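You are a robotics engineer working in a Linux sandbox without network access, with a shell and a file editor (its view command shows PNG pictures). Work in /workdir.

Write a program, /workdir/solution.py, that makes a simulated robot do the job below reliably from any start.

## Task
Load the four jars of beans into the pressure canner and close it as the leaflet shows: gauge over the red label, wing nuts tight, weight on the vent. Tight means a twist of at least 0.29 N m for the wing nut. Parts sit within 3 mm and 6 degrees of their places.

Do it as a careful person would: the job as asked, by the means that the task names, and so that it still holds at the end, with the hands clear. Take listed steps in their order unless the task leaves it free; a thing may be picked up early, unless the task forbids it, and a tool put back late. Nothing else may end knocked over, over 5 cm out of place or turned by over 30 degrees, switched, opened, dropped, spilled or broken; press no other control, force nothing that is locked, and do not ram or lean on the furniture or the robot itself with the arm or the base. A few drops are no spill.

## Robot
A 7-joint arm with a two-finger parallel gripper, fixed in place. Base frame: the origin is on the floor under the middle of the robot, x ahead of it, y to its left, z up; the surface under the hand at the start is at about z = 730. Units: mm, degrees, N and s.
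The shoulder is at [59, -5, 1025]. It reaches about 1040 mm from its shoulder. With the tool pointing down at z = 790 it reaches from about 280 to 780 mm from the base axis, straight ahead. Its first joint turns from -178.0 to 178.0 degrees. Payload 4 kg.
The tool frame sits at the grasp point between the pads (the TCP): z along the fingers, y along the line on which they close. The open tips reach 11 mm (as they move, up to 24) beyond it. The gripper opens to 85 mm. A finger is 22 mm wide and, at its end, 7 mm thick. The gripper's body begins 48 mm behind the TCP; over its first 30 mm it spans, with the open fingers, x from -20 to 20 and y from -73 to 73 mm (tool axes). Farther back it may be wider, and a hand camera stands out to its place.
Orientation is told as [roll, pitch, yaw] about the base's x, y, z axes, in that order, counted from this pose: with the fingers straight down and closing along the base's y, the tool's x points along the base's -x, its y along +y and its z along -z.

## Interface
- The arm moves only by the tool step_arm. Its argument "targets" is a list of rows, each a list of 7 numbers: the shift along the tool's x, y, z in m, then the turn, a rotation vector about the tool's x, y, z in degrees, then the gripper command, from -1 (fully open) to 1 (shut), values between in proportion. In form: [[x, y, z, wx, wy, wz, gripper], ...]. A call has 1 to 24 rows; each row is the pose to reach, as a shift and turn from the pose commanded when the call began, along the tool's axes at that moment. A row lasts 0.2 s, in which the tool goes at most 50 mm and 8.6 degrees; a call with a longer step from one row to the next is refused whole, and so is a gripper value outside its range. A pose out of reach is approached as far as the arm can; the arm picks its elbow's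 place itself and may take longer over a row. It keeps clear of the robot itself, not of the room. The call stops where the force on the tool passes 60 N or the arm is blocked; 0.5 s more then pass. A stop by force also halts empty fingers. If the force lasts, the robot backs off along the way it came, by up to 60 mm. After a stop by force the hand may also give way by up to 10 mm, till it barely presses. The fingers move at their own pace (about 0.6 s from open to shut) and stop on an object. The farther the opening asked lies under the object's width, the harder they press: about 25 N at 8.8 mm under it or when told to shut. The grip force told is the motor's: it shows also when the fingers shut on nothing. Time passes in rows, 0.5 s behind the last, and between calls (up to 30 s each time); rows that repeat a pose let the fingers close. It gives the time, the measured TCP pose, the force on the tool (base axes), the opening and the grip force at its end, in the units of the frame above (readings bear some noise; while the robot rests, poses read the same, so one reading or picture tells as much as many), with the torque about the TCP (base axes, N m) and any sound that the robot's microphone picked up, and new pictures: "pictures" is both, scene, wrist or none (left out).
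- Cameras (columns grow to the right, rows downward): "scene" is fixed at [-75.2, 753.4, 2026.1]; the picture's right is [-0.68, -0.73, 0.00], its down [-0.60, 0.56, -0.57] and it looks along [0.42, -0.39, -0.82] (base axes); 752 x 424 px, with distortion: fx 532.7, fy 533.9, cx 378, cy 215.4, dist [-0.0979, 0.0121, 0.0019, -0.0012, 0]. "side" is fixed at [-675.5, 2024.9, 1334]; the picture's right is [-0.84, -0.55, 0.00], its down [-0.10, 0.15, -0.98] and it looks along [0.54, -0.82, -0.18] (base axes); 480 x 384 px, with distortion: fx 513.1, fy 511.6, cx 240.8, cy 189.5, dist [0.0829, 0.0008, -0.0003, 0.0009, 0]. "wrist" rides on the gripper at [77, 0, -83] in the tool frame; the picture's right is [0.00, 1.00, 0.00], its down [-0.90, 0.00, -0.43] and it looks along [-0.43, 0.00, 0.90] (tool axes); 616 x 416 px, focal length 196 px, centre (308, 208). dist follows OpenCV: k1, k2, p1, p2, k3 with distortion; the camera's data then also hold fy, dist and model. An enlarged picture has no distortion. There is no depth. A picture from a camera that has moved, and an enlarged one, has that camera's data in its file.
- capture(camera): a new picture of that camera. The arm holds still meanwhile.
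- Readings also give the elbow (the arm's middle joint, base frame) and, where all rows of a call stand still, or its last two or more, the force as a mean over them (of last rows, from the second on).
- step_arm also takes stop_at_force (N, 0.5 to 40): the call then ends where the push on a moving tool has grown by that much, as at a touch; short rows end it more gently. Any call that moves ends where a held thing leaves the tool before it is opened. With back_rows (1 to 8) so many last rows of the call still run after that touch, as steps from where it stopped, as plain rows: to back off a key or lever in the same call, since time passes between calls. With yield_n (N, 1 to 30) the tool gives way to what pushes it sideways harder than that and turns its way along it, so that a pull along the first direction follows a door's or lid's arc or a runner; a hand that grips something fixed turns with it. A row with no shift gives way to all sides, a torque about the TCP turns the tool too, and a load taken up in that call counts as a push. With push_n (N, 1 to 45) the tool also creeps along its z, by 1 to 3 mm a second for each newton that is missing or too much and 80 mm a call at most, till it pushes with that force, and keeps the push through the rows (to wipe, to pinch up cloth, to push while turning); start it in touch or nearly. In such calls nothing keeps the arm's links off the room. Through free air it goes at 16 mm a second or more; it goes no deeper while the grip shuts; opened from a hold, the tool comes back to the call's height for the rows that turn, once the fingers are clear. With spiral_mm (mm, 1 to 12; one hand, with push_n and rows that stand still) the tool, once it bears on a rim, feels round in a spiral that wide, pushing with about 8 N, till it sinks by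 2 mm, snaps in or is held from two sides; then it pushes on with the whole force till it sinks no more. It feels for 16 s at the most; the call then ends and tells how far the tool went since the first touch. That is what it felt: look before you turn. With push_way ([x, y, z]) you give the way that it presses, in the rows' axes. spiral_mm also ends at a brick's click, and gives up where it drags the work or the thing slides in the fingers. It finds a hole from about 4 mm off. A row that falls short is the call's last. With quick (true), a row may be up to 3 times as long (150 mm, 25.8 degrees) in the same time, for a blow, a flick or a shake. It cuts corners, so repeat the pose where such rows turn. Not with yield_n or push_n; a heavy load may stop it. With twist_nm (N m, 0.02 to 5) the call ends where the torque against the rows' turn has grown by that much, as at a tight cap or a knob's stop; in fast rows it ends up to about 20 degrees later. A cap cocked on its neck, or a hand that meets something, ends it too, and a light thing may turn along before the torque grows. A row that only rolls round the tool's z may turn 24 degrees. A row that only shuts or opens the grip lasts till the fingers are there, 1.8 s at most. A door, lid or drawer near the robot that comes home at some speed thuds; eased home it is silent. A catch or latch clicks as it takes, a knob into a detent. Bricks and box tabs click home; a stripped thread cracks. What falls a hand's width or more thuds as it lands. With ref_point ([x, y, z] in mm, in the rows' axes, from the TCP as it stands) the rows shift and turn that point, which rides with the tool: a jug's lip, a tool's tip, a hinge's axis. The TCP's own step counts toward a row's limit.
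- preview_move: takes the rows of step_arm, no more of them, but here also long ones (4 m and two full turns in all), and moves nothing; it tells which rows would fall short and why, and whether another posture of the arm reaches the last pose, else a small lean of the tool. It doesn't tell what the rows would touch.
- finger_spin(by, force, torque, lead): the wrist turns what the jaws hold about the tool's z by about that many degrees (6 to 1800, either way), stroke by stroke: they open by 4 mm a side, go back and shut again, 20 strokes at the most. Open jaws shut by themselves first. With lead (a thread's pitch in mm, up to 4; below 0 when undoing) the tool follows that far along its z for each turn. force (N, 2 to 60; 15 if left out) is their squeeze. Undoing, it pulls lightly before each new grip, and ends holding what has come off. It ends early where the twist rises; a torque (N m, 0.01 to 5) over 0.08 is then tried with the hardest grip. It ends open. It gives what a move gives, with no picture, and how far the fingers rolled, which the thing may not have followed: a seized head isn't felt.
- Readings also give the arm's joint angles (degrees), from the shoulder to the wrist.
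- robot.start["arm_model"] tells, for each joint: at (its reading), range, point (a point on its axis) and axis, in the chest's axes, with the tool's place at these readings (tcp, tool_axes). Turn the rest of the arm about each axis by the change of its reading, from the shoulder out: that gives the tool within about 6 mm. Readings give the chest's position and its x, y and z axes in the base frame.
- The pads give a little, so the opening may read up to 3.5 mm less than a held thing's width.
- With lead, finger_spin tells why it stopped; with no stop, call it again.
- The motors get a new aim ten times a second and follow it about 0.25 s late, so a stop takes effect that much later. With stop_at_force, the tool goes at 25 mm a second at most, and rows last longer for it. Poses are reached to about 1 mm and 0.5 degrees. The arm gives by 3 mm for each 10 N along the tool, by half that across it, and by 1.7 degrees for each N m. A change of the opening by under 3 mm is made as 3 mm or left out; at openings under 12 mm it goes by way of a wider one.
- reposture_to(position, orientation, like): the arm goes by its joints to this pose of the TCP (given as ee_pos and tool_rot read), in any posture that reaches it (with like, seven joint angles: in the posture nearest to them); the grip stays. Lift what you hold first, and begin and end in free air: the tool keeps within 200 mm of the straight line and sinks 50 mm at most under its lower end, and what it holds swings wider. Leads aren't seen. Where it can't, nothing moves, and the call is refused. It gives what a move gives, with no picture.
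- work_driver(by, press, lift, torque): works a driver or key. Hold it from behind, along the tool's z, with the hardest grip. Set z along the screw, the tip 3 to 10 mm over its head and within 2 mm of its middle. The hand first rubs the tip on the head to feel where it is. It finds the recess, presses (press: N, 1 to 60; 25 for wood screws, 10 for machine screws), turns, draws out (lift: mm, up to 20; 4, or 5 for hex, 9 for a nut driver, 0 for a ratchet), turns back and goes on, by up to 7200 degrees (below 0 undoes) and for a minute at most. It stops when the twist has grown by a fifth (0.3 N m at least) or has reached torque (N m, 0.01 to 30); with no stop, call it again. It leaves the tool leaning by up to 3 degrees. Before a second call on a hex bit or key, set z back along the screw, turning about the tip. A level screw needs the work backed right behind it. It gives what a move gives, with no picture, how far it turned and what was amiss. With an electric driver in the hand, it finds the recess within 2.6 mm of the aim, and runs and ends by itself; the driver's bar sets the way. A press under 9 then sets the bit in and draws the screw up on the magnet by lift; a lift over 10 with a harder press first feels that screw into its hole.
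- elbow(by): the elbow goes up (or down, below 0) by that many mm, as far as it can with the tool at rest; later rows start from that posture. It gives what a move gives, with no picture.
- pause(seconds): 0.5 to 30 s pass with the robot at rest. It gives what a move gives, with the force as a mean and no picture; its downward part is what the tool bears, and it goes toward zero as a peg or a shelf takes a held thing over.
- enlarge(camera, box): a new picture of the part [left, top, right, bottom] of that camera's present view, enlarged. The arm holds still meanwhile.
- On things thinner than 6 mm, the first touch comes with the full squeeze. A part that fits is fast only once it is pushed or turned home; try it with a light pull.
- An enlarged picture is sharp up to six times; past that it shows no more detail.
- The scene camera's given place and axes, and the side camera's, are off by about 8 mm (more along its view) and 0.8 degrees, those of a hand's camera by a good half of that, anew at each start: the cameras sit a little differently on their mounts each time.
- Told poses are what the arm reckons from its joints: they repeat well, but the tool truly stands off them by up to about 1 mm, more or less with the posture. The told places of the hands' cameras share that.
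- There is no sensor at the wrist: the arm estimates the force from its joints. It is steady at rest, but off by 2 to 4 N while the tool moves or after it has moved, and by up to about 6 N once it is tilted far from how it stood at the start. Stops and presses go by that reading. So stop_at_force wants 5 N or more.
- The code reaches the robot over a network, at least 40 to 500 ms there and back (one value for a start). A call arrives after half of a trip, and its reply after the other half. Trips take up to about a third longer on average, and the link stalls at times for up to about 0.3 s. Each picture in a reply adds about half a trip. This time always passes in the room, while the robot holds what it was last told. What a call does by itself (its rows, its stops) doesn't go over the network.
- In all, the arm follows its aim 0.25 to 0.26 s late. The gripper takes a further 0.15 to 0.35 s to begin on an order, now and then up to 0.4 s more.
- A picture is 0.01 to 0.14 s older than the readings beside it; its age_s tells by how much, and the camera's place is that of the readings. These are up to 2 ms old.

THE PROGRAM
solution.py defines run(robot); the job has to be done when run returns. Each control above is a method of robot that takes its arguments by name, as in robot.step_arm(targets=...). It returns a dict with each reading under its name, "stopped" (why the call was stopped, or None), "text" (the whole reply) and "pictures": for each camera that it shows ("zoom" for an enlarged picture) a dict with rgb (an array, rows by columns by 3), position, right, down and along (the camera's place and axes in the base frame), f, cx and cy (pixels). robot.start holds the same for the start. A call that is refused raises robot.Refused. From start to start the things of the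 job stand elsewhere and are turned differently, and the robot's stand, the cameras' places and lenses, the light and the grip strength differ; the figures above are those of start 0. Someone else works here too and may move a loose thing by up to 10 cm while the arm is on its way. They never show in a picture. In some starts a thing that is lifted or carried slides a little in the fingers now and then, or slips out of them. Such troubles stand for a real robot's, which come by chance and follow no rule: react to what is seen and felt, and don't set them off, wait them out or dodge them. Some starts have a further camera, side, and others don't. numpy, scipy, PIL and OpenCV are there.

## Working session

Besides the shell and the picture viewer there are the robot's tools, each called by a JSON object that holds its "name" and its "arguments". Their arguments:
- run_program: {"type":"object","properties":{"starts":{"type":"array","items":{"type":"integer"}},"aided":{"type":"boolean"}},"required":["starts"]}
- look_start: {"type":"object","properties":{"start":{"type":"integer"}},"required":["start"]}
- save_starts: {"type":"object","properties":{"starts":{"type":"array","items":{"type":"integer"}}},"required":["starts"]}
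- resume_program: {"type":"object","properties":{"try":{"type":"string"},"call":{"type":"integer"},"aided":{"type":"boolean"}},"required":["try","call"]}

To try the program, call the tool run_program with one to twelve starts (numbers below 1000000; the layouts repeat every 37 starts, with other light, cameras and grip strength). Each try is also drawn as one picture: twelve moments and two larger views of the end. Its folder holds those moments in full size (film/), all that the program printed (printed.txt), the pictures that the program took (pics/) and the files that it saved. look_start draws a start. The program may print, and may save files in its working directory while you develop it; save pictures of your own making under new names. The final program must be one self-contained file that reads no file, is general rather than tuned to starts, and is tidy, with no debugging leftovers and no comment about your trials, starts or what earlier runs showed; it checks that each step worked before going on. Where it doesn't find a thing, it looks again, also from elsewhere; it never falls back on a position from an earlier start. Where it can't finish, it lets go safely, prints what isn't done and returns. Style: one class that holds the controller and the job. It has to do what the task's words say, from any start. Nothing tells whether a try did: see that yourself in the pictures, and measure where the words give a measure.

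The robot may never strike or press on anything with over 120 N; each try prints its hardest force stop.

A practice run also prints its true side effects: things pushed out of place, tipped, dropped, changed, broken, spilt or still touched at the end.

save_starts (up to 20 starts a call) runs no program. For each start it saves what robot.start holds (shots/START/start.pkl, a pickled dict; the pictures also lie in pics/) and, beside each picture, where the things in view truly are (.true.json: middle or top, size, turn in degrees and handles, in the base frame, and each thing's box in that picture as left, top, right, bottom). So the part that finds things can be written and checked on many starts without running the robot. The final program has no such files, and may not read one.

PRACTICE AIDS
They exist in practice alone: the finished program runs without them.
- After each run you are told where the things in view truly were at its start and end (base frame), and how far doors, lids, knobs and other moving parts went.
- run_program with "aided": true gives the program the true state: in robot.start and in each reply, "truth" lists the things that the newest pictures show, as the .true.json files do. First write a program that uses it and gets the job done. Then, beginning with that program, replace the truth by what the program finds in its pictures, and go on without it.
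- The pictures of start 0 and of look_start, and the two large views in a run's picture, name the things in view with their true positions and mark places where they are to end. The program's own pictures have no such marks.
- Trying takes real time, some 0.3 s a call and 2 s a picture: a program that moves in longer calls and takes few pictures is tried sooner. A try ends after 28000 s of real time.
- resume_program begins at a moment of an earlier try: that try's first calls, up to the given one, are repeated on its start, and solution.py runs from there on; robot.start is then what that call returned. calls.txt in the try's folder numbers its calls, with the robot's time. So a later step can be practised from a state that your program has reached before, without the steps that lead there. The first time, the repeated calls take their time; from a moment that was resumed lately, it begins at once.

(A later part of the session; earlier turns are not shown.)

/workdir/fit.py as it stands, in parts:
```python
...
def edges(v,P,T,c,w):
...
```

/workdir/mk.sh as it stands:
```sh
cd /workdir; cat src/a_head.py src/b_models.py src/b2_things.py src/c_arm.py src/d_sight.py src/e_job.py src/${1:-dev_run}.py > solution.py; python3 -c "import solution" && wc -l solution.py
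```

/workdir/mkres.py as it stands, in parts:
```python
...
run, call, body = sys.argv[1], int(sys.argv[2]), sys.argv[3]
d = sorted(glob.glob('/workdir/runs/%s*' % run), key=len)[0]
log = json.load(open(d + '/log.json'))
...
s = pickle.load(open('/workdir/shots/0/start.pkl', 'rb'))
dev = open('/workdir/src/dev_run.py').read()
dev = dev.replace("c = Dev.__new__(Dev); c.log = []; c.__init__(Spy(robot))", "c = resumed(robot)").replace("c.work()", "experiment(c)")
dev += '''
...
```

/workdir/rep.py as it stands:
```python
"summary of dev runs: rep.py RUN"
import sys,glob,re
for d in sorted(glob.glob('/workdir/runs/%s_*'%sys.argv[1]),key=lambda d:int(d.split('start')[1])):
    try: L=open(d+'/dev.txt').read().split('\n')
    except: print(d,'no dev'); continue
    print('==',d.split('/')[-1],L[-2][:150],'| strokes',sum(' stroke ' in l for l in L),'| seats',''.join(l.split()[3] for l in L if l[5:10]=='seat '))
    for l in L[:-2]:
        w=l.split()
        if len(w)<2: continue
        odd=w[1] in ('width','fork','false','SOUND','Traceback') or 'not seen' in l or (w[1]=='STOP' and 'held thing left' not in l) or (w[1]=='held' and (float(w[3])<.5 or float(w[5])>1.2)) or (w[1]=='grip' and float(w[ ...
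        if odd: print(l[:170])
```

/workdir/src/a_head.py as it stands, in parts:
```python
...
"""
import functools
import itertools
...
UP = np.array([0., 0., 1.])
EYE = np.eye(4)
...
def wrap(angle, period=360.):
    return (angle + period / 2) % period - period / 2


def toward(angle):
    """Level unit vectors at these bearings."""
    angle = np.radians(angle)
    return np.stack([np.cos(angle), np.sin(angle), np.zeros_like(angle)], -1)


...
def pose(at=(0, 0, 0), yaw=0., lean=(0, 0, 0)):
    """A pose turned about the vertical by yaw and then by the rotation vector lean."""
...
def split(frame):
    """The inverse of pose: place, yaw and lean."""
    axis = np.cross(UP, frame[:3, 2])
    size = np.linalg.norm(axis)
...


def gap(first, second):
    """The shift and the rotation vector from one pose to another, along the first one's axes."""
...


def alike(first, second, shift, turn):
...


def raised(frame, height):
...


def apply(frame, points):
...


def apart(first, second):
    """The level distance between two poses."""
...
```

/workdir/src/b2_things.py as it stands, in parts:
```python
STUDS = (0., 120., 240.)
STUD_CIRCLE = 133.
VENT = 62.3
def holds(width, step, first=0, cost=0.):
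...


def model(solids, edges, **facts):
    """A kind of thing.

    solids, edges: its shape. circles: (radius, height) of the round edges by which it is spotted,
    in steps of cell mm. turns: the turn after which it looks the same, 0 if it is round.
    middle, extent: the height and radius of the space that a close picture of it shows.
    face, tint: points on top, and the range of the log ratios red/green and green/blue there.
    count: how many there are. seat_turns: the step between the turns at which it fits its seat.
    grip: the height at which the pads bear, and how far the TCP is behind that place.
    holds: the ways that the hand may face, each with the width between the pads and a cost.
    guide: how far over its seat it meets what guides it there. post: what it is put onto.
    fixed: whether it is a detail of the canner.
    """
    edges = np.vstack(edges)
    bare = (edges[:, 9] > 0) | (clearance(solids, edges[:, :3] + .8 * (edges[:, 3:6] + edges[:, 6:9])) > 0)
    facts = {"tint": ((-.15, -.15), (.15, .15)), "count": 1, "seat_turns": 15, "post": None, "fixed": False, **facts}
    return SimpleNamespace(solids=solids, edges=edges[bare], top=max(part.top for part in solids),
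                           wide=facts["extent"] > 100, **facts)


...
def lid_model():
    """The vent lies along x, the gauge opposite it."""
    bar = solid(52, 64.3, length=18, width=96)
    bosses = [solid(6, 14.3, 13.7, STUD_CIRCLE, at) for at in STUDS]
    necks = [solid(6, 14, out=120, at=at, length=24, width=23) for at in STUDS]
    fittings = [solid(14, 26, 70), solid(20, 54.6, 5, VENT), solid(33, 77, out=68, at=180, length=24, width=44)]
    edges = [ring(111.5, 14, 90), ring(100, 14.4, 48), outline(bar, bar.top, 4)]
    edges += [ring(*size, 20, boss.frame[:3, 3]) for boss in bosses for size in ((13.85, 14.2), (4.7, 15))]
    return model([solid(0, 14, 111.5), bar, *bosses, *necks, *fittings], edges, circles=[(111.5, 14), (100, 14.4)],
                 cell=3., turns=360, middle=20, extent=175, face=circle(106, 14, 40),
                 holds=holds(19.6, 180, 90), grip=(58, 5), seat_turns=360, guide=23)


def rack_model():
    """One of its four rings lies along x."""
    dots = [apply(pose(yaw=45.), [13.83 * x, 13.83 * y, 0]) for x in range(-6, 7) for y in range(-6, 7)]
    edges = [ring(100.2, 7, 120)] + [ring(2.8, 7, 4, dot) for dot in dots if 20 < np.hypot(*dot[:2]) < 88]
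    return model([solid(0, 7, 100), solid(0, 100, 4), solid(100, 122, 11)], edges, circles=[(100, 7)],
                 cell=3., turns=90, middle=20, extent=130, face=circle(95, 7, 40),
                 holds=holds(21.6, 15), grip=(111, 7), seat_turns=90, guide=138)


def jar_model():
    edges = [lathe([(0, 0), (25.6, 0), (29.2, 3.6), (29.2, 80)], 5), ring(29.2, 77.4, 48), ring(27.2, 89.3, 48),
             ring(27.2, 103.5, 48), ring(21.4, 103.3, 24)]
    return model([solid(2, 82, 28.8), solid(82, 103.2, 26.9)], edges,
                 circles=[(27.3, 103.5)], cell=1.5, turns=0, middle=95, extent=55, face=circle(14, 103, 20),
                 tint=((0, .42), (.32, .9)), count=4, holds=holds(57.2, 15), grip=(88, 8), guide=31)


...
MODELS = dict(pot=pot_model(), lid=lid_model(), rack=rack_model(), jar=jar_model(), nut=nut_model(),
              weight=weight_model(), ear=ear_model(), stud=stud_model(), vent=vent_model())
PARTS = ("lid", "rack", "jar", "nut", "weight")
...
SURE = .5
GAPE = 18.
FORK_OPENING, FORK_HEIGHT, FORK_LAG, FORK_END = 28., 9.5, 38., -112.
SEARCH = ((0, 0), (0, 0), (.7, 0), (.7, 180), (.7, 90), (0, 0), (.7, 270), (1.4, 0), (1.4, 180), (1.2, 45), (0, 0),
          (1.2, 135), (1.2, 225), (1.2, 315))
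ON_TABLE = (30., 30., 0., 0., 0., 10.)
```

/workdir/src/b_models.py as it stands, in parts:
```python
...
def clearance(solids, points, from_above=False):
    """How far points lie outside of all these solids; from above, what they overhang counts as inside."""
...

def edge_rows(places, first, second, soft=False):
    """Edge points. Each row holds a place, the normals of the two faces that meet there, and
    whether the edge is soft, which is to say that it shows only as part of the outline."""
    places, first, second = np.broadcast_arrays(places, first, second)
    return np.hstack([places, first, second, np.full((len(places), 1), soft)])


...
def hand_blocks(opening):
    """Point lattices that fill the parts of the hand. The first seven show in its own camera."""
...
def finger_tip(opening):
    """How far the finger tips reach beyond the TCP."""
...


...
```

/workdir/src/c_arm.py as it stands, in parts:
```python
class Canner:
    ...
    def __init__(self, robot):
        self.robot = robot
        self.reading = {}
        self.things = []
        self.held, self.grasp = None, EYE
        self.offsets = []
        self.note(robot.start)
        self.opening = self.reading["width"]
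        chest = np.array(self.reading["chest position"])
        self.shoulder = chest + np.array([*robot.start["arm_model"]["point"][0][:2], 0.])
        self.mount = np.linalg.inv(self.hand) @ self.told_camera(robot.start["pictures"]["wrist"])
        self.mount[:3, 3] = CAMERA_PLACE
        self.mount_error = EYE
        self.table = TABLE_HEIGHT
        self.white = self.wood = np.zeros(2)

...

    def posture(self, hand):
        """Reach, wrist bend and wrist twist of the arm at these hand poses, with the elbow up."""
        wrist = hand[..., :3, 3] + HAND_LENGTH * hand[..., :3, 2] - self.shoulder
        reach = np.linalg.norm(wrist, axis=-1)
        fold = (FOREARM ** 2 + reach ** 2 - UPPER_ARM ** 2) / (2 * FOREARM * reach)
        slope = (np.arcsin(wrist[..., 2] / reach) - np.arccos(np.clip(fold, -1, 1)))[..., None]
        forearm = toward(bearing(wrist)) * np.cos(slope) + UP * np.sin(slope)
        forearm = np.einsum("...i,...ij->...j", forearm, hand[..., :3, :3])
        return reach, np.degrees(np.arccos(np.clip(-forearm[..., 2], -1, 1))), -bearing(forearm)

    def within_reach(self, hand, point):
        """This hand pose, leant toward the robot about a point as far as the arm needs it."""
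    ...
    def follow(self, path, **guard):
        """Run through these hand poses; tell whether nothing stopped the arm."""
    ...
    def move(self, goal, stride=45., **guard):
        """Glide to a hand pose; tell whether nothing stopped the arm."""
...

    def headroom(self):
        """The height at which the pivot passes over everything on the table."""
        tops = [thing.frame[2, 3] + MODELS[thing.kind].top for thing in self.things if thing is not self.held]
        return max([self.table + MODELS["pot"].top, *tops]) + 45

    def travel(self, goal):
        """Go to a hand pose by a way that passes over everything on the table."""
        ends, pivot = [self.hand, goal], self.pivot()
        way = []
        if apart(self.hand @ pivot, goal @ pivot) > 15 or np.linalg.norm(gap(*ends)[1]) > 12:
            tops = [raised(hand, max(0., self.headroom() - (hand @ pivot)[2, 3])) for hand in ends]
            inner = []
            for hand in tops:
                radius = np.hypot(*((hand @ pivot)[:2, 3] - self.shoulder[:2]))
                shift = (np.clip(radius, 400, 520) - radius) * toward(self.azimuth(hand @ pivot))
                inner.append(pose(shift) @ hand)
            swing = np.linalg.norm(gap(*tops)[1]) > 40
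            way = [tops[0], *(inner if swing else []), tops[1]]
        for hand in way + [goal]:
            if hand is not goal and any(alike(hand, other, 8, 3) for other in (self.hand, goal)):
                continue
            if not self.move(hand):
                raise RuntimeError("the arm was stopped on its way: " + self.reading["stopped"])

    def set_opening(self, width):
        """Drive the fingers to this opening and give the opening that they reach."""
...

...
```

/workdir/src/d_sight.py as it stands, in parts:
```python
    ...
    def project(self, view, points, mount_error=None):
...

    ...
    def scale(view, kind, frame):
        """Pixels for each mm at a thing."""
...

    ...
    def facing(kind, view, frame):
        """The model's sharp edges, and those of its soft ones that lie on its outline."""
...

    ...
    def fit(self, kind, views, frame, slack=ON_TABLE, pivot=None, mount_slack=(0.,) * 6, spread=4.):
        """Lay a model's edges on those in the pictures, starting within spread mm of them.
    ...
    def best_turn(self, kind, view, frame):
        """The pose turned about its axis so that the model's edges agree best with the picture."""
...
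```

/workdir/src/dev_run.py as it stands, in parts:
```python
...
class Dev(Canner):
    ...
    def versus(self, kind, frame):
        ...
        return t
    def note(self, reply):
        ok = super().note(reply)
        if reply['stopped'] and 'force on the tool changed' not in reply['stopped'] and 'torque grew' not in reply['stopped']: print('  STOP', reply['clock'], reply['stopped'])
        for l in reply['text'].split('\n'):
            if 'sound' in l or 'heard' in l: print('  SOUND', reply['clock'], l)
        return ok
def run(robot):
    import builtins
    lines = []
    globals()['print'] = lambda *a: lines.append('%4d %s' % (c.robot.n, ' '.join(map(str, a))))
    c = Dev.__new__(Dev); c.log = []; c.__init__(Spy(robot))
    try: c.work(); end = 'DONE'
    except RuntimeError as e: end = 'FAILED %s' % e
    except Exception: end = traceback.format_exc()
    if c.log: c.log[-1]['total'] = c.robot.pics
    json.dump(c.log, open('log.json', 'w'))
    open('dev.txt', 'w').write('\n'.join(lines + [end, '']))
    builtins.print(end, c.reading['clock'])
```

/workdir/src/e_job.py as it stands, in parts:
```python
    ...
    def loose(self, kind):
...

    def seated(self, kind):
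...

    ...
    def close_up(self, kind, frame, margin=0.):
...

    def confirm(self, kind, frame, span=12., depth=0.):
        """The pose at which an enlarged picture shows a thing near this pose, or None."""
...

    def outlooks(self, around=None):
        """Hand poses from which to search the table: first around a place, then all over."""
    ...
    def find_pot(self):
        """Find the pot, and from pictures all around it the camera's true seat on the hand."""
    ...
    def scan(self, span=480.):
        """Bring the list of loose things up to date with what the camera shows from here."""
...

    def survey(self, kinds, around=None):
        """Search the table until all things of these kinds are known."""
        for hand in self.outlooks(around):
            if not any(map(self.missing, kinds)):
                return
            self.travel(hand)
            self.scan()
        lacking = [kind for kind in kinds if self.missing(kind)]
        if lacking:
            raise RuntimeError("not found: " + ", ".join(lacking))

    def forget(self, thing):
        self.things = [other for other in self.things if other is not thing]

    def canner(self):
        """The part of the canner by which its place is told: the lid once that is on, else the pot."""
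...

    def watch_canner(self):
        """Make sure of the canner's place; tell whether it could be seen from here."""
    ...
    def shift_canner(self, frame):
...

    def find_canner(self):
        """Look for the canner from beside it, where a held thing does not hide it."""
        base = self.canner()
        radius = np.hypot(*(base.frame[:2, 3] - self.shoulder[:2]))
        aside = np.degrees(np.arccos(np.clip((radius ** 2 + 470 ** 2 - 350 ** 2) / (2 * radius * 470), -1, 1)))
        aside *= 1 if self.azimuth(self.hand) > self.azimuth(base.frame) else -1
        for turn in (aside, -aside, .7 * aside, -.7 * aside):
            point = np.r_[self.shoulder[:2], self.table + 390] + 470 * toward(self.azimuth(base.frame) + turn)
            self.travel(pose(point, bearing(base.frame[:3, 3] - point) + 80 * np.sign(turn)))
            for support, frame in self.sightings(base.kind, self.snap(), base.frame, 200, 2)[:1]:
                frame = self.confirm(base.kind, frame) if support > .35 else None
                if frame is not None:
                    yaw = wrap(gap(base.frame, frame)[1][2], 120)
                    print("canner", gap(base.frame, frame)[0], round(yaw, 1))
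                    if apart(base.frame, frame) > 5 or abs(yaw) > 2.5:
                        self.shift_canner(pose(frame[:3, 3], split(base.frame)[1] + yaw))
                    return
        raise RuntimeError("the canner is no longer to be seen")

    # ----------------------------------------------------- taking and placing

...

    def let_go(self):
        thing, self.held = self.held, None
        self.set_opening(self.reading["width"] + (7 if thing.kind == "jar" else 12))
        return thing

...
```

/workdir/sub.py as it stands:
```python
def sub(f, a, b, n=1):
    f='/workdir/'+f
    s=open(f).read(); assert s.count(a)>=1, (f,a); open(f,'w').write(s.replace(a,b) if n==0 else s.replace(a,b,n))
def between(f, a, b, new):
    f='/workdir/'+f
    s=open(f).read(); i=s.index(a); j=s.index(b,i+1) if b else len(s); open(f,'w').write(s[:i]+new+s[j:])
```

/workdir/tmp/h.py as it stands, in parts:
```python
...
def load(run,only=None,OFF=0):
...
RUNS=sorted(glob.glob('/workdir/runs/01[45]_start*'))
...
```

```bash
cd /workdir && cp -r src /tmp/src_bak3 && cat > tmp/ed1.py <<'EOF'
import sys; sys.path.insert(0,'/workdir')
from sub import *
B='src/b2_things.py'; C='src/c_arm.py'; E='src/e_job.py'
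sub(B,'''    guide: how far over its seat it meets what guides it there. post: what it is put onto.
    fixed: whether it is a detail of the canner.
''','''    fittings: solids of its own that the hand has to keep clear of.
    farthest: the level distance from the shoulder up to which the arm lifts it well.
    guide: how far over its seat it meets what guides it there. post: what it is put onto.
    play: whether its seat leaves it room to stand off. fixed: whether it is a detail of the canner.
''')
sub(B,'''    facts = {"tint": ((-.15, -.15), (.15, .15)), "count": 1, "seat_turns": 15, "post": None, "fixed": False, **facts}
''','''    facts = {"tint": ((-.15, -.15), (.15, .15)), "count": 1, "seat_turns": 15, "fittings": [], "farthest": np.inf,
             "post": None, "play": False, "fixed": False, **facts}
''')
sub(B,'''holds=holds(19.6, 180, 90), grip=(58, 5), seat_turns=360, guide=23)''','''holds=holds(19.6, 180, 90), grip=(58, 5), fittings=fittings, farthest=765, seat_turns=360, guide=23)''')
sub(B,'''grip=(111, 7), seat_turns=90, guide=138)''','''grip=(111, 7), farthest=835, seat_turns=90, guide=138, play=True)''')
sub(B,'''grip=(88, 8), guide=31)''','''grip=(88, 8), guide=31, play=True)''')
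between(B,'FORK_OPENING, FORK_HEIGHT','ON_TABLE','''FORK_OPENING, FORK_LAG, FORK_END = 29., 38., -112.
BOSS_TOP, PITCH = 15., 1.25
SEARCH = ((0, 0), (-.8, 0), (.8, 0), (0, .8), (0, -.8), (0, 0), (-1.5, 0), (1.5, 0), (-1, 1), (-1, -1),
          (0, 0), (1, 1), (1, -1))
''')
sub(B,'''        self.held, self.grasp = None, EYE
''','''        self.held, self.grasp = None, EYE
        self.last_lost = None
''')
sub(C,'''    def headroom(self):''','''    def go(self, goal, stride=45.):
        """Glide to a hand pose through free air. Something that comes off the fingers halts the arm once."""
        for _ in range(3):
            arrived = self.move(goal, stride)
            self.check_hold()
            if arrived:
                return
            if "held thing" not in self.reading["stopped"]:
                break
        raise RuntimeError("the arm was stopped on its way")

    def descend(self, goal, force=7., stride=8.):
        """Go down to a hand pose, stopping at a touch; a stop counts once it comes twice in one place."""
        for _ in range(4):
            height = self.hand[2, 3]
            arrived = self.move(goal, stride, stop_at_force=force)
            self.check_hold()
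            if arrived or height - self.hand[2, 3] < 1:
                break
        return arrived

    def holding(self):
        return bool(self.held) and self.reading["width"] > self.held.width - 8

    def check_hold(self):
        if self.held and not self.holding():
            raise RuntimeError("the " + self.held.kind + " slipped out of the fingers")

    def headroom(self):''')
sub(C,'''        for hand in way + [goal]:
            if hand is not goal and any(alike(hand, other, 8, 3) for other in (self.hand, goal)):
                continue
            if not self.move(hand):
                raise RuntimeError("the arm was stopped on its way: " + self.reading["stopped"])
''','''        for hand in way:
            if not any(alike(hand, other, 8, 3) for other in (self.hand, goal)):
                self.go(hand)
        self.go(goal)
''')
sub(C,'''    def posture(self, hand):''','''    def radius(self, frame):
        return apart(frame, pose(self.shoulder))

    def posture(self, hand):''')
sub(C,'''                radius = np.hypot(*((hand @ pivot)[:2, 3] - self.shoulder[:2]))
''','''                radius = self.radius(hand @ pivot)
''')
sub(E,'''        radius = np.hypot(*(base.frame[:2, 3] - self.shoulder[:2]))
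''','''        radius = self.radius(base.frame)
''')
sub(E,'''print("canner", gap(base.frame, frame)[0], round(yaw, 1))''','''print("canner", gap(base.frame, frame)[0], round(yaw, 1)) #dev''')
sub(E,'''    def survey(self, kinds, around=None):
        """Search the table until all things of these kinds are known."""
        for hand in self.outlooks(around):''','''    def survey(self, kinds):
        """Search the table until all things of these kinds are known."""
        for hand in self.outlooks(self.last_lost):''')
sub(E,'''        self.things = [other for other in self.things if other is not thing]
''','''        self.things = [other for other in self.things if other is not thing]
        self.last_lost = thing.frame
''')
between(E,'    # ----------------------------------------------------- taking and placing',None,'''    # --------------------------------------------------------------- taking

    def crowding(self, points, mine, middle):
        """The cost of how near these points, which lie around a pose, come to other things."""
        return squeeze(min([np.inf, *(
            clearance(MODELS[thing.kind].solids, apply(np.linalg.inv(thing.frame), points), True).min()
            for thing in self.things
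            if thing is not mine and apart(thing.frame, middle) < MODELS[thing.kind].extent + 170)]))

    def strain(self, hand, opening, rise, mine):
        """How ill a hand pose suits the arm and the things around, also on the way up from it."""
        reach, bend, twist = self.posture(np.array([hand, raised(hand, rise)]))
        side = wrap(split(hand)[1] - self.azimuth(hand))
        return (3 * max(0, reach[0] - 720) + .3 * max(0, reach[1] - 715) + .3 * max(0, 290 - reach[0])
                + .5 * max(0, 18 - bend.min()) + 3 * max(0, max(abs(side), *abs(twist)) - 140)
                + max(0, abs(wrap(twist - side)).max() - 35) + abs(side) / 60
                + self.crowding(apply(hand, np.vstack(hand_blocks(opening))), mine, hand))

    def plan(self, kind, seat=None):
        """The loose thing of a kind that is easiest to take and to seat, the grasp and its width."""
        shape = MODELS[kind]
        rolls = sorted(range(-30, 31, 3), key=abs) if kind == "lid" else (0,)
        least, best = np.inf, None

        @functools.cache
        def seating(yaw, pitch, width):
            return 0 if seat is None else self.best_seat(seat, kind, self.grasp_at(shape, yaw, pitch), width)[0]

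        for pitch, roll, hold, thing in itertools.product(
                sorted(range(-48, 49, 4), key=abs), rolls, shape.holds, self.loose(kind)):
            cost = (pitch / 8) ** 2 + abs(roll) * 1.5 + hold.cost
            if cost < least:
                cost += seating(hold.yaw % shape.seat_turns, pitch, hold.width)
            if cost < least:
                grasp = self.grasp_at(shape, hold.yaw, pitch, roll)
                cost += self.strain(thing.frame @ grasp, hold.width + GAPE, 20, thing)
                points = apply(grasp, np.vstack(hand_blocks(hold.width + GAPE)))
                cost += squeeze(np.min(clearance(shape.fittings, points)) + 6)
            if cost < least:
                least, best = cost, (thing, grasp, hold.width)
        print("plan", kind, round(least, 1), round(split(best[1])[1]), split(best[1])[2], best[0].frame[:3, 3]) #dev
        return best

    def best_seat(self, seat, kind, grasp, width):
        """Of the turns at which a thing fits its seat, the cost of the easiest and that turned seat."""
        seats = [seat @ pose(yaw=turn) for turn in range(0, 360, MODELS[kind].seat_turns)]
        costs = [self.strain(self.canner().frame @ turned @ grasp, width + 8, 40, self.held) for turned in seats]
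        return min(costs), seats[np.argmin(costs)]

    @staticmethod
    def grasp_at(shape, yaw, pitch, roll=0):
        return pose(shape.grip[0] * UP, yaw) @ pose(lean=(roll, pitch, 0)) @ pose(shape.grip[1] * UP)

    @staticmethod
    def drawn_back(hand, height):
        """The hand pose higher up, in the plane between the pads."""
        return pose(height * (UP - hand[2, 1] * hand[:3, 1])) @ hand

    def measure(self, kind, frame, slack=ON_TABLE, spread=3.):
        """The pose of a thing that stands within a few mm of this one, or None if no picture shows it."""
        view = self.close_up(kind, frame)
        found = self.fit(kind, [view], frame, slack, spread=spread)
        print("  measure", kind, round(self.support(kind, view, found), 2), *gap(frame, found), self.versus(kind, found)) #dev
        return found if self.support(kind, view, found) > SURE else None

    def grip(self, thing, grasp, width):
        """Shut the fingers on a thing, unless it or its neighbours have moved; tell whether it is held."""
        self.set_opening(width + GAPE)
        height = max(55., self.table + 160 - (thing.frame @ grasp)[2, 3])
        self.travel(self.drawn_back(thing.frame @ grasp, height))
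        before = [other.frame for other in self.things]
        self.scan(220.)
        frame = self.confirm(thing.kind, thing.frame)
        if frame is None:
            print("LOST", thing.kind) #dev
            self.forget(thing)
            return False
        thing.frame = frame
        if len(before) != len(self.things) or not all(
                alike(old, other.frame, 8, 15) for old, other in zip(before, self.things)):
            return False
        self.go(self.drawn_back(frame @ grasp, height))
        if self.descend(frame @ grasp) and self.measure(thing.kind, frame) is not None:
            if abs(self.set_opening(0) - width) < 4:
                frame = self.measure(thing.kind, frame)
                thing.home = thing.frame if frame is None else frame
                self.hold(thing, thing.home)
                return True
            print("width", self.reading["width"]) #dev
            self.set_opening(width + GAPE)
        print("MISSED", thing.kind, gap(thing.frame @ grasp, self.hand)[0]) #dev
        self.go(self.drawn_back(self.hand, height), 15)
        return False

    def hold(self, thing, frame):
        """Note that a thing at this pose is between the shut fingers."""
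        thing.frame, thing.width = frame, self.reading["width"]
        self.held, self.grasp = thing, np.linalg.inv(frame) @ self.hand

    def let_go(self):
        """Open the fingers and take the hand up from the thing."""
        thing, self.held = self.held, None
        self.set_opening(thing.width + (7 if thing.kind == "jar" else 12))
        self.go(self.drawn_back(self.hand, 60), 12)

    def way_in(self, thing):
        """The best shift over the table that brings a thing nearer to the robot and past the others."""
        shape = MODELS[thing.kind]
        least, best = np.inf, None
        for turn in range(0, 150, 10):
            step = 10 * toward(self.azimuth(thing.frame) + 110 + turn)
            worst = 0
            for count in range(25):
                frame = pose(count * step) @ thing.frame
                worst = max(worst, count and self.crowding(apply(frame, shape.edges[:, :3]), thing, frame))
                cost = worst + max(0, self.radius(frame) - shape.farthest + 40) + .5 * count
                if cost < least:
                    least, best = cost, count * step
        return best

    def draw_near(self, kind):
        """Slide a thing that stands too far out for the arm to lift toward the robot; tell whether it tried."""
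        far = [thing for thing in self.loose(kind) if self.radius(thing.frame) > MODELS[kind].farthest]
        if not far or np.linalg.norm(self.way_in(far[0])) < 15:
            return False
        if self.grip(*self.plan(kind)):
            print("DRAW", self.way_in(self.held), self.radius(self.held.frame)) #dev
            self.move(pose(self.way_in(self.held)) @ self.hand, 10, stop_at_force=20)
            print("DRAWN", self.radius(self.held.frame), self.reading["ft_force"], self.reading["stopped"]) #dev
            self.let_go()
        return True

    def fetch(self, kind, seat):
        """Take up a loose thing of this kind, in a grasp that suits the seat."""
        shape = MODELS[kind]
        aimed = not shape.wide
        for attempt in range(10):
            self.survey([kind])
            if attempt < 6 and self.draw_near(kind):
                continue
            thing, grasp, width = self.plan(kind, seat)
            if not aimed:
                self.aim(kind, self.best_seat(seat, kind, grasp, width)[1], grasp)
                aimed = True
            if self.grip(thing, grasp, width):
                self.square_up()
                self.go(raised(self.hand, 40), 6)
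                return
        raise RuntimeError("the " + kind + " could not be taken")

    def square_up(self):
        """Allow for the pads bringing the held thing upright between them."""
        frame = np.linalg.inv(self.grasp)
        middle = apply(frame, MODELS[self.held.kind].grip[0] * UP)
        roll = np.degrees(np.arctan2(frame[1, 2], frame[2, 2]))
        self.grasp = np.linalg.inv(pose(middle, lean=(roll, 0, 0)) @ pose(-middle) @ frame)

    def watch_held(self):
        """Measure anew how the held thing sits in the hand, if the picture shows that it has slid."""
        kind, shape = self.held.kind, MODELS[self.held.kind]
        view = self.close_up(kind, self.held.frame)
        before, pads = view.hand @ np.linalg.inv(self.grasp), view.hand @ pose(-shape.grip[1] * UP)
        slack = (3, 1, 3, 1.5, 4, 4 * bool(shape.turns))
        after = self.fit(kind, [view], before, slack, pads)
        support = self.support(kind, view, after)
        for drop in (4, 8, 12, 16):
            lower = self.fit(kind, [view], raised(before, -drop), slack, pads)
            if self.support(kind, view, lower) > support + .05:
                after = self.fit(kind, [view], lower, slack, pads)
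                support = self.support(kind, view, after)
        points = self.facing(kind, view, before)[:, :3]
        shifts = self.project(view, apply(after, points)) - self.project(view, apply(before, points))
        slide = np.sqrt((shifts ** 2).sum(1).mean()) / self.scale(view, kind, before)
        print("held", kind, round(support, 2), "slide", round(slide, 2), *gap(pads, after @ np.linalg.inv(before) @ pads), self.versus(kind, after if support > SURE and slide > .35 else before)) #dev
        if support > SURE and slide > .35:
            self.held.frame, self.grasp = after, np.linalg.inv(after) @ view.hand

    def put_back(self):
        """Stand the held thing where it was taken; one that has left the fingers is to be searched for."""
        thing = self.held
        with contextlib.suppress(RuntimeError):
            if self.holding():
                self.watch_held()
                self.travel(raised(thing.home @ self.grasp, 30))
                self.descend(raised(thing.home @ self.grasp, -15), stride=4.)
                thing.frame = pose([*thing.frame[:2, 3], self.table], split(thing.frame)[1])
                self.let_go()
        if self.held and not self.holding():
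            self.held = None
            self.forget(thing)
            self.go(raised(self.hand, 60), 12)

    # -------------------------------------------------------------- placing

    def hover(self, kind, seat):
        """How far over its seat a thing is held while the canner is looked at."""
        return max(MODELS[kind].guide + 23, self.table + 180 - (self.canner().frame @ seat)[2, 3])

    def aim(self, kind, seat, grasp):
        """Bring the hand over a seat, and measure the canner's place from there."""
        for _ in range(3):
            self.travel(raised(self.canner().frame @ seat @ grasp, self.hover(kind, seat)))
            if self.watch_canner():
                return
            print("canner not seen") #dev
            self.find_canner()
        raise RuntimeError("the canner could not be measured")

    def aim_at_post(self, seat):
        """The seat, corrected by a look at its stud or vent while the held thing is drawn back from it."""
        shape = MODELS[self.held.kind]

        def stand_back(height):
            hand = raised(self.canner().frame @ seat @ self.grasp, height)
            return pose(-35 * toward(split(hand)[1])) @ hand

        def post():
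            return self.canner().frame @ pose(seat[:3, 3] * [1, 1, 0])

        for _ in range(3):
            self.travel(stand_back(70))
            self.watch_held()
            if shape.post == "stud":
                ear = self.confirm("ear", post())
                if ear is not None:
                    print("ear", gap(post(), ear)[0]) #dev
                    self.shift_canner(pose(ear[:3, 3] - post()[:3, 3]) @ self.canner().frame)
                    break
            elif self.watch_canner():
                break
            print("post not seen") #dev
            self.find_canner()
        else:
            raise RuntimeError("the " + shape.post + " was not to be seen")
        self.go(stand_back(shape.guide + 12), 15)
        view = self.close_up(shape.post, post())
        frame = self.fit("ear", [view], post(), (2, 2, 0, 0, 0, 0), spread=2.) if shape.post == "stud" else post()
        frame = self.fit(shape.post, [view], frame, (.6, .6, 0, 0, 0, 0), spread=1.)
        print("post", round(self.support(shape.post, view, frame), 2), gap(post(), frame)[0]) #dev
        return pose(gap(post(), frame)[0]) @ seat

    def seat_held(self, seat):
        """Lower the held thing onto its seat, a pose relative to the canner, and give its pose there."""
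        thing, shape = self.held, MODELS[self.held.kind]
        self.watch_held()
        seat = target = self.best_seat(seat, thing.kind, self.grasp, thing.width)[1]
        entry, hover = shape.guide + 8, self.hover(thing.kind, seat)

        def over(height):
            shift = apply(pose(yaw=split(self.hand)[1]), [*offset, height])
            return pose(shift) @ self.canner().frame @ target @ self.grasp

        for attempt, offset in enumerate(SEARCH):
            if attempt % 5 == 0 and shape.post:
                target = self.aim_at_post(seat)
            elif attempt % 5 == 0:
                if shape.wide:
                    self.find_canner()
                    self.travel(over(hover))
                else:
                    self.aim(thing.kind, seat, self.grasp)
                self.watch_held()
                self.go(over(hover), 10)
                self.descend(over(entry))
            self.go(over(entry), 8)
            self.watch_held()
            self.go(over(entry - 4), 2)
            self.descend(over(-3), stride=2.5 if shape.guide < 40 else 8.)
            self.watch_held()
            left = gap(self.canner().frame @ target, thing.frame)[0][2]
            print("seat", thing.kind, attempt, *gap(self.canner().frame @ target, thing.frame), self.reading["ft_force"]) #dev
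            if left < 1.8:
                return self.canner().frame @ target
            self.go(raised(self.hand, entry - left), 4)
        raise RuntimeError("the " + thing.kind + " would not go onto its seat")

    def place(self, seat):
        """Seat the held thing, let go of it and see that it stands right; set it right if it is a little off."""
        thing, shape = self.held, MODELS[self.held.kind]
        wanted = self.seat_held(seat)
        yaw = split(thing.frame)[1]
        if shape.seat_turns > 15:
            yaw -= wrap(yaw - split(wanted)[1], shape.seat_turns)
        wanted = pose(wanted[:3, 3], yaw)
        for correction in range(3):
            hand = self.hand
            self.let_go()
            thing.frame = self.measure(thing.kind, wanted, spread=4.)
            if thing.frame is None:
                thing.frame = wanted
                self.forget(thing)
                raise RuntimeError("the " + thing.kind + " was not seen on its seat")
            print("placed", thing.kind, *gap(wanted, thing.frame)) #dev
            if not shape.play or alike(wanted, thing.frame, 1.6, 2.5) or correction == 2 or not self.descend(hand):
                break
            self.set_opening(0)
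            self.hold(thing, thing.frame)
            self.go(raised(wanted @ self.grasp, 4), 2)
            self.descend(raised(wanted @ self.grasp, -2), stride=2.5)
        thing.seated = True
        return thing

    def bring(self, kind, seat):
        """Bring a thing of this kind to its seat and leave it there, beginning anew after a mishap."""
        for mishaps in itertools.count(1):
            try:
                self.fetch(kind, seat)
                return self.place(seat)
            except RuntimeError as mishap:
                print("MISHAP", mishap, self.hand[:3, 3], self.reading["stopped"]) #dev
                self.put_back()
                if mishaps == 4 or self.held:
                    raise mishap

    # ------------------------------------------------------------ wing nuts

    def twist_felt(self):
        """The torque with which the work resists a tightening turn of the hand."""
        return float(np.array(self.reading["ft_torque"]) @ self.hand[:3, 2])

    def roll(self, angle, **guard):
        """Turn the hand about its own axis; below zero tightens."""
        count = int(np.ceil(abs(angle) / 7.5))
        return self.follow([self.hand @ pose(yaw=angle * (index + 1) / count) for index in range(count)], **guard)

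    def fork(self, nut, side, lifted=False):
        """The hand pose astride a nut, or lifted off it, facing side degrees from straight outward.

        The more the hand has to lean, the deeper it goes, so that its higher finger still meets a wing.
        """
        length, azimuth = finger_tip(FORK_OPENING), self.azimuth(nut.frame)
        middle = apply(nut.frame, 11.5 * UP)
        lean = split(self.within_reach(pose(middle + (length + 28) * UP, azimuth), middle + 24 * UP))[2]
        slant = np.radians(np.linalg.norm(lean))
        tips = max(nut.frame[2, 3] + 9.5 - 18 * np.sin(slant),
                   self.canner().frame[2, 3] + BOSS_TOP + max(4, 24 * np.sin(slant) - 4))
        back = length + (tips - middle[2]) / np.cos(slant) + lifted * (24 + 20 * slant)
        return pose(middle, azimuth + side, lean) @ pose(back * UP)

    def wing_side(self, nut, near=50.):
        """The side that the fork has to face to pass a nut's wings."""
        return wrap(split(nut.frame)[1] - self.azimuth(nut.frame) - near, 180) + near

    def watch_nut(self, nut):
        """Measure how a nut stands on its stud; tell whether it was where it was thought to be."""
        view = self.close_up("nut", nut.frame)
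        frame = self.fit("nut", [view], self.best_turn("nut", view, nut.frame), (.6, .6, .3, 0, 0, 15), spread=3.)
        print("stroke", 0, round(self.support("nut", view, frame), 2), *gap(nut.frame, frame), round(gap(self.canner().frame, frame)[0][2], 1), np.linalg.norm(split(self.hand)[2]).round(1), self.versus("nut", frame)) #dev
        if self.support("nut", view, frame) > SURE:
            nut.frame = frame
            return True
        frame = self.confirm("nut", nut.frame, 50)
        print("NUT", None if frame is None else gap(nut.frame, frame)) #dev
        if frame is None:
            self.find_canner()
        else:
            self.shift_canner(pose(frame[:3, 3] - nut.frame[:3, 3]) @ self.canner().frame)
            nut.frame = frame
        return False

    def stroke(self, nut, side, idle):
        """Turn the fork from this side to the end of its stroke; tell whether the nut came tight on the way."""
        while True:
            left = FORK_END + 120 - side - wrap(split(self.hand)[1] - self.azimuth(nut.frame) - side + 120)
            if left > -1 or self.roll(left, twist_nm=.45):
                return False
            felt = []
            while len(felt) < 6 or max(felt[-2:]) > .25 and len(felt) < 20:
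                self.roll(-2.5)
                felt.append(self.twist_felt() - idle)
                if felt[-1] > .7 or sum(twist > .55 for twist in felt) > 1:
                    print("tight", np.array(felt).round(2), round(idle, 2), self.reading["ft_force"]) #dev
                    return True
            print("false stop", np.array(felt).round(2), self.reading["ft_force"]) #dev

    def tighten(self, nut):
        """Run a wing nut down and tighten it, with the half open fingers astride its wings as a fork."""
        self.set_opening(FORK_OPENING)
        idle, approach = [], self.travel
        for _ in range(24):
            side = self.wing_side(nut)
            approach(self.fork(nut, side, lifted=True))
            approach = self.go
            idle.append(self.twist_felt())
            if not self.watch_nut(nut):
                approach = self.travel
                continue
            side = self.wing_side(nut, side)
            self.go(self.fork(nut, side, lifted=True))
            self.descend(self.fork(nut, side), stride=4.)
            if not alike(self.hand, self.fork(nut, side), 4, 5):
                print("fork stopped", gap(self.fork(nut, side), self.hand)) #dev
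                self.go(self.fork(nut, side, lifted=True), 8)
                continue
            idle.append(self.twist_felt())
            tight = self.stroke(nut, side, np.median(idle))
            end = wrap(split(self.hand)[1] - self.azimuth(nut.frame) - side + 120) + side - 120
            seat = self.canner().frame[2, 3] + BOSS_TOP
            height = max(seat, nut.frame[2, 3] - max(0, side - end - FORK_LAG) / 360 * PITCH)
            nut.frame = pose([*nut.frame[:2, 3], height], self.azimuth(nut.frame) + min(side, end + FORK_LAG))
            if tight:
                self.go(self.fork(nut, end + 20), 8)
            self.go(self.fork(nut, end + 20, lifted=True), 8)
            if tight and height < seat + 4:
                return
        raise RuntimeError("a wing nut did not come tight")

    # -------------------------------------------------------------- the job

    def find_things(self):
        self.find_pot()
        self.survey(PARTS)

    def load_rack(self):
        self.bring("rack", pose(6 * UP, 45.))

    def load_jars(self):
        """Stand the jars in the rack's rings, the farthest first."""
        place, yaw, _ = split(np.linalg.inv(self.canner().frame) @ self.seated("rack")[0].frame)
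        rack = pose([*place[:2] / 2, 14], 45 + wrap(yaw - 45, 90) / 2)
        rings = [rack @ pose(60 * toward(at), at) for at in (0., 90., 180., 270.)]
        for ring_seat in sorted(rings, key=lambda seat: -self.radius(self.canner().frame @ seat)):
            self.bring("jar", ring_seat)

    def put_lid_on(self):
        self.bring("lid", pose(138 * UP))

    def fasten_nuts(self):
        for at in STUDS:
            self.tighten(self.bring("nut", pose(STUD_CIRCLE * toward(at) + 23 * UP)))

    def put_weight_on(self):
        self.bring("weight", pose([VENT, 0, 35]))

    def work(self):
        """Do the steps in the leaflet's order and leave the hand clear; tell what is not done."""
        steps = [("finding the parts", self.find_things), ("rack in the pot", self.load_rack),
                 ("jars in the rack", self.load_jars), ("lid on, gauge over the label", self.put_lid_on),
                 ("wing nuts tight", self.fasten_nuts), ("weight on the vent", self.put_weight_on)]
        try:
            while steps:
                steps[0][1]()
                del steps[0]
        except (RuntimeError, self.robot.Refused) as trouble:
            print("Not done: " + "; ".join(name for name, _ in steps) + ". Cause: " + str(trouble))
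        with contextlib.suppress(RuntimeError, self.robot.Refused):
            self.put_back()
            if not self.held:
                self.go(raised(self.hand, max(0., self.headroom() + 40 - self.hand[2, 3])), 15)
        return not steps #dev
''')
sub('src/a_head.py','import functools','import contextlib\nimport functools')
sub('src/b_models.py','def edge_rows(','''def squeeze(room):
    """The cost of passing something with only so much room."""
    return .25 * max(0, 12 - room) ** 2 + 20 * max(0, 2 - room)


def edge_rows(''')
sub('src/dev_run.py',"try: c.work(); end = 'DONE'","try: end = 'DONE' if c.work() else 'FAILED ' + lines[-1]")
between('src/dev_run.py','    def let_go(self):','    def note(self, reply):','')
EOF
python3 tmp/ed1.py && sh mk.sh && sed -i 's/c.work()", "experiment(c)/c.work()", "experiment(c)/' mkres.py && cat > tmp/t5.py <<'EOF'
from h import *
import time
L=json.load(open('layouts.json'))
c,V,T=load(RUNS[0])
for s in L:
    c.things=[SimpleNamespace(kind=k,frame=pose([x,y,730],w),seated=k=='pot') for k,x,y,w in L[s]]
    for k in ('rack','lid'):
        th=c.loose(k)[0]
        if c.radius(th.frame)>MODELS[k].farthest:
            t=time.time(); w=c.way_in(th); print(s,k,round(c.radius(th.frame)),w,round(c.radius(pose(w)@th.frame)),round(time.time()-t,1)); c.plan(k); th.frame=pose(w)@th.frame; c.plan(k,pose(138*UP)); print(round(time.time()-t,1))
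EOF
cd tmp && python3 t5.py
```

```text
0 r 0(0) j 3(-8) j 3(-8) j 3(8) j 3(8) l 3(0) n0 1(4) n0 1(0) n-20 7(8) w 0(0) 5s
1 r 7(-20) j 3(-8) j 3(-8) j 3(8) j 3(8) l 16(-4,r6) n20 17(-24) n0 0(0) n0 1(0) w 4(-12) 6s
2 r 0(0) j 3(-8) j 3(-8) j 3(8) j 3(8) l 28(-28,r9) n0 5(-12) n0 1(0) n0 1(0) w 0(0) 3s
3 r 1(0) j 3(-8) j 3(-8) j 3(8) j 3(8) l 3(0) n0 0(0) n0 1(0) n-20 5(4) w 0(0) 4s
4 r 0(-4) j 3(-8) j 3(-8) j 3(8) j 3(8) l 9(-20) n0 1(-4) n-20 4(-4) n90 13(16) w 0(0) 6s
5 r 1(-8) j 3(-8) j 3(-8) j 3(8) j 3(8) l 3(-8) n0 8(-16) n0 1(0) n0 2(-4) w 1(-8) 5s
6 r 1(0) j 3(-8) j 3(-8) j 3(8) j 4(8) l 14(-28) n0 4(-8) n0 1(0) n-20 3(0) w 0(0) 4s
7 r 10(-24) j 3(-12) j 3(-12) j 3(8) j 4(8) l 11(-16) n0 1(-4) n0 8(-16) n0 13(-20) w 0(0) 7s
8 r 0(0) j 3(-8) j 3(-8) j 3(8) j 3(8) l 5(-16) n0 1(0) n0 1(0) n-20 14(-12) w 0(0) 5s
9 r 3(-12) j 3(-8) j 3(-8) j 3(8) j 4(8) l 2(0) n0 2(-8) n0 3(4) n20 12(-8) w 0(0) 6s
10 r 3(-12) j 3(-8) j 3(-8) j 3(8) j 3(8) l 19(-8,r9) n20 17(-20) n0 0(0) n-20 27(-24) w 2(-12) 10s
11 r 0(-4) j 3(-8) j 3(-8) j 3(8) j 3(8) l 7(-12) n0 1(-4) n0 2(0) n20 6(-4) w 0(0) 4s
12 r 0(0) j 3(-8) j 3(-8) j 3(8) j 3(8) l 2(0) n0 2(-4) n20 3(0) n-20 8(0) w 0(0) 5s
13 r 1(-4) j 3(-8) j 3(-8) j 3(8) j 3(8) l 7(-12) n0 7(-12) n0 0(0) n-20 33(-20) w 0(-4) 8s
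14 r 0(0) j 3(-8) j 3(-8) j 3(8) j 3(8) l 3(0) n0 1(0) n0 2(0) n20 23(16) w 0(0) 6s
15 r 3(-12) j 3(-8) j 3(-8) j 3(8) j 3(8) l 3(0) n0 5(-12) n0 1(0) n-90 10(4) w 0(0) 6s
16 r 1(-4) j 3(-8) j 3(-8) j 3(8) j 4(8) l 2(0) n0 3(-8) n0 1(0) n0 2(0) w 0(0) 3s
17 r 0(0) j 3(-8) j 3(-8) j 3(8) j 5(8) l 2(0) n0 2(-8) n0 1(0) n0 1(0) w 0(0) 3s
18 r 3(-12) j 3(-8) j 3(-8) j 3(8) j 3(8) l 11(-20) n0 8(-16) n0 2(0) n0 2(0) w 4(8) 5s
19 r 2(-12) j 3(-8) j 3(-8) j 3(8) j 3(8) l 34(-16) n0 16(-24) n0 0(0) n0 1(0) w 4(-16) 6sTraceback (most recent call last):
  File "/workdir/tmp/ed1.py", line 23, in <module>
    sub(B,'''        self.held, self.grasp = None, EYE
    ~~~^^^^^^^^^^^^^^^^^^^^^^^^^^^^^^^^^^^^^^^^^^^^^^^
    ''','''        self.held, self.grasp = None, EYE
    ^^^^^^^^^^^^^^^^^^^^^^^^^^^^^^^^^^^^^^^^^^^^^^^^
            self.last_lost = None
            ^^^^^^^^^^^^^^^^^^^^^
    ''')
    ^^^^
  File "/workdir/sub.py", line 3, in sub
    s=open(f).read(); assert s.count(a)>=1, (f,a); open(f,'w').write(s.replace(a,b) if n==0 else s.replace(a,b,n))
                             ^^^^^^^^^^^^^
AssertionError: ('/workdir/src/b2_things.py', '        self.held, self.grasp = None, EYE\n')
```

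```bash
cd /workdir && cp /tmp/src_bak3/*.py src/ && tail -5 src/b2_things.py && head -8 src/c_arm.py && python3 - <<'EOF'
s=open('/workdir/tmp/ed1.py').read()
s=s.replace("sub(B,'''        self.held, self.grasp = None, EYE","sub(C,'''        self.held, self.grasp = None, EYE")
open('/workdir/tmp/ed1.py','w').write(s)
EOF
python3 tmp/ed1.py && sh mk.sh; cat > tmp/t10.py <<'EOF'
from h import *
import time
L=json.load(open('layouts.json'))
c,V,T=load(RUNS[0])
for s in L:
    c.things=[SimpleNamespace(kind=k,frame=pose([x,y,730],w),seated=k=='pot') for k,x,y,w in L[s]]
    for k in ('rack','lid'):
        th=c.loose(k)[0]
        if c.radius(th.frame)>MODELS[k].farthest:
            t=time.time(); w=c.way_in(th); print(s,k,round(c.radius(th.frame)),w,round(c.radius(pose(w)@th.frame)),round(time.time()-t,1)); c.plan(k); th.frame=pose(w)@th.frame; c.plan(k,pose(138*UP)); print(round(time.time()-t,1))
EOF
cd tmp && python3 t10.py
```

```text
FORK_OPENING, FORK_HEIGHT, FORK_LAG, FORK_END = 28., 9.5, 38., -112.
SEARCH = ((0, 0), (0, 0), (.7, 0), (.7, 180), (.7, 90), (0, 0), (.7, 270), (1.4, 0), (1.4, 180), (1.2, 45), (0, 0),
          (1.2, 135), (1.2, 225), (1.2, 315))
ON_TABLE = (30., 30., 0., 0., 0., 10.)


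class Canner:
    """The arm's controller, its sight and the job."""

    def __init__(self, robot):
        self.robot = robot
        self.reading = {}
        self.things = []
1381 solution.py
2 lid 844 [-116.    -30.73    0.  ] 724 0.2
plan lid 25.6 90 [36.  3. -0.] [875.5  216.14 730.  ]
plan lid 2.6 90 [ 4. -0.  0.] [759.5  185.41 730.  ]
0.4
4 lid 769 [-49.82  -4.22   0.  ] 722 0.2
plan lid 7.3 90 [20. -0.  0.] [757.8  323.15 730.  ]
plan lid 2.7 90 [ 4. -0.  0.] [707.98 318.93 730.  ]
0.3
6 lid 859 [-124.57  -37.18    0.  ] 729 0.2
plan lid 12.3 -90 [-28.   0.   0.] [883.43 245.86 730.  ]
plan lid 1.7 -90 [-4.  0.  0.] [758.86 208.68 730.  ]
0.4
10 lid 768 [-47.56 -15.41   0.  ] 718 0.3
plan lid 19.5 -90 [-20.  -6.   0.] [791.16 237.01 730.  ]
plan lid 5.1 -90 [-8.  0.  0.] [743.6 221.6 730. ]
0.6
19 lid 794 [-65.86 -23.71   0.  ] 724 0.2
plan lid 4.1 90 [16. -0.  0.] [807.55 269.19 730.  ]
plan lid 7.4 90 [ 4. -0.  0.] [741.69 245.48 730.  ]
0.5
```

```bash
cd /workdir && python3 - <<'EOF'
from sub import *
E='src/e_job.py'
sub(E,'''    def measure(self, kind, frame, slack=ON_TABLE, spread=3.):''','''    def measure(self, kind, frame, spread=3.):''')
sub(E,'''        found = self.fit(kind, [view], frame, slack, spread=spread)
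''','''        found = self.fit(kind, [view], frame, (30, 30, 0, 0, 0, 10 * bool(MODELS[kind].turns)), spread=spread)
''')
open('rep.py','w').write('''"summary of dev runs: rep.py RUN"
import sys,glob,re
for d in sorted(glob.glob('/workdir/runs/%s_*'%sys.argv[1]),key=lambda d:int(d.split('start')[1])):
    try: L=open(d+'/dev.txt').read().split('\\n')
    except: print(d,'no dev'); continue
    print('==',d.split('/')[-1],L[-2][:200],'| strokes',sum(' stroke ' in l for l in L),'| seats',''.join(l.split()[3] for l in L if l[5:10]=='seat '),'| placed',''.join(l.split()[2][0] for l in L if l[5:11]=='placed'))
    out=[]
    for l in L[:-2]:
        w=l.split()
        if len(w)<2: continue
        odd=w[1] in ('width','fork','false','SOUND','Traceback') or 'not seen' in l or (w[1]=='STOP' and 'held thing left' not in l) or (w[1]=='held' and (float(w[3])<.5 or float(w[5])>2.5)) or (w[1]=='measure' and float(w[3])<.55) or (w[1]=='stroke' and float(w[3])<.55) or w[1].isupper() and w[1]!='STOP'
        if odd: out.append(re.sub(' +',' ',l.replace('; the commanded pose is now the measured one',''))[:150])
    print(*out[:int(sys.argv[2]) if len(sys.argv)>2 else 14],sep='\\n') if out else 0
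''')
EOF
sh mk.sh
```

```text
1381 solution.py
```

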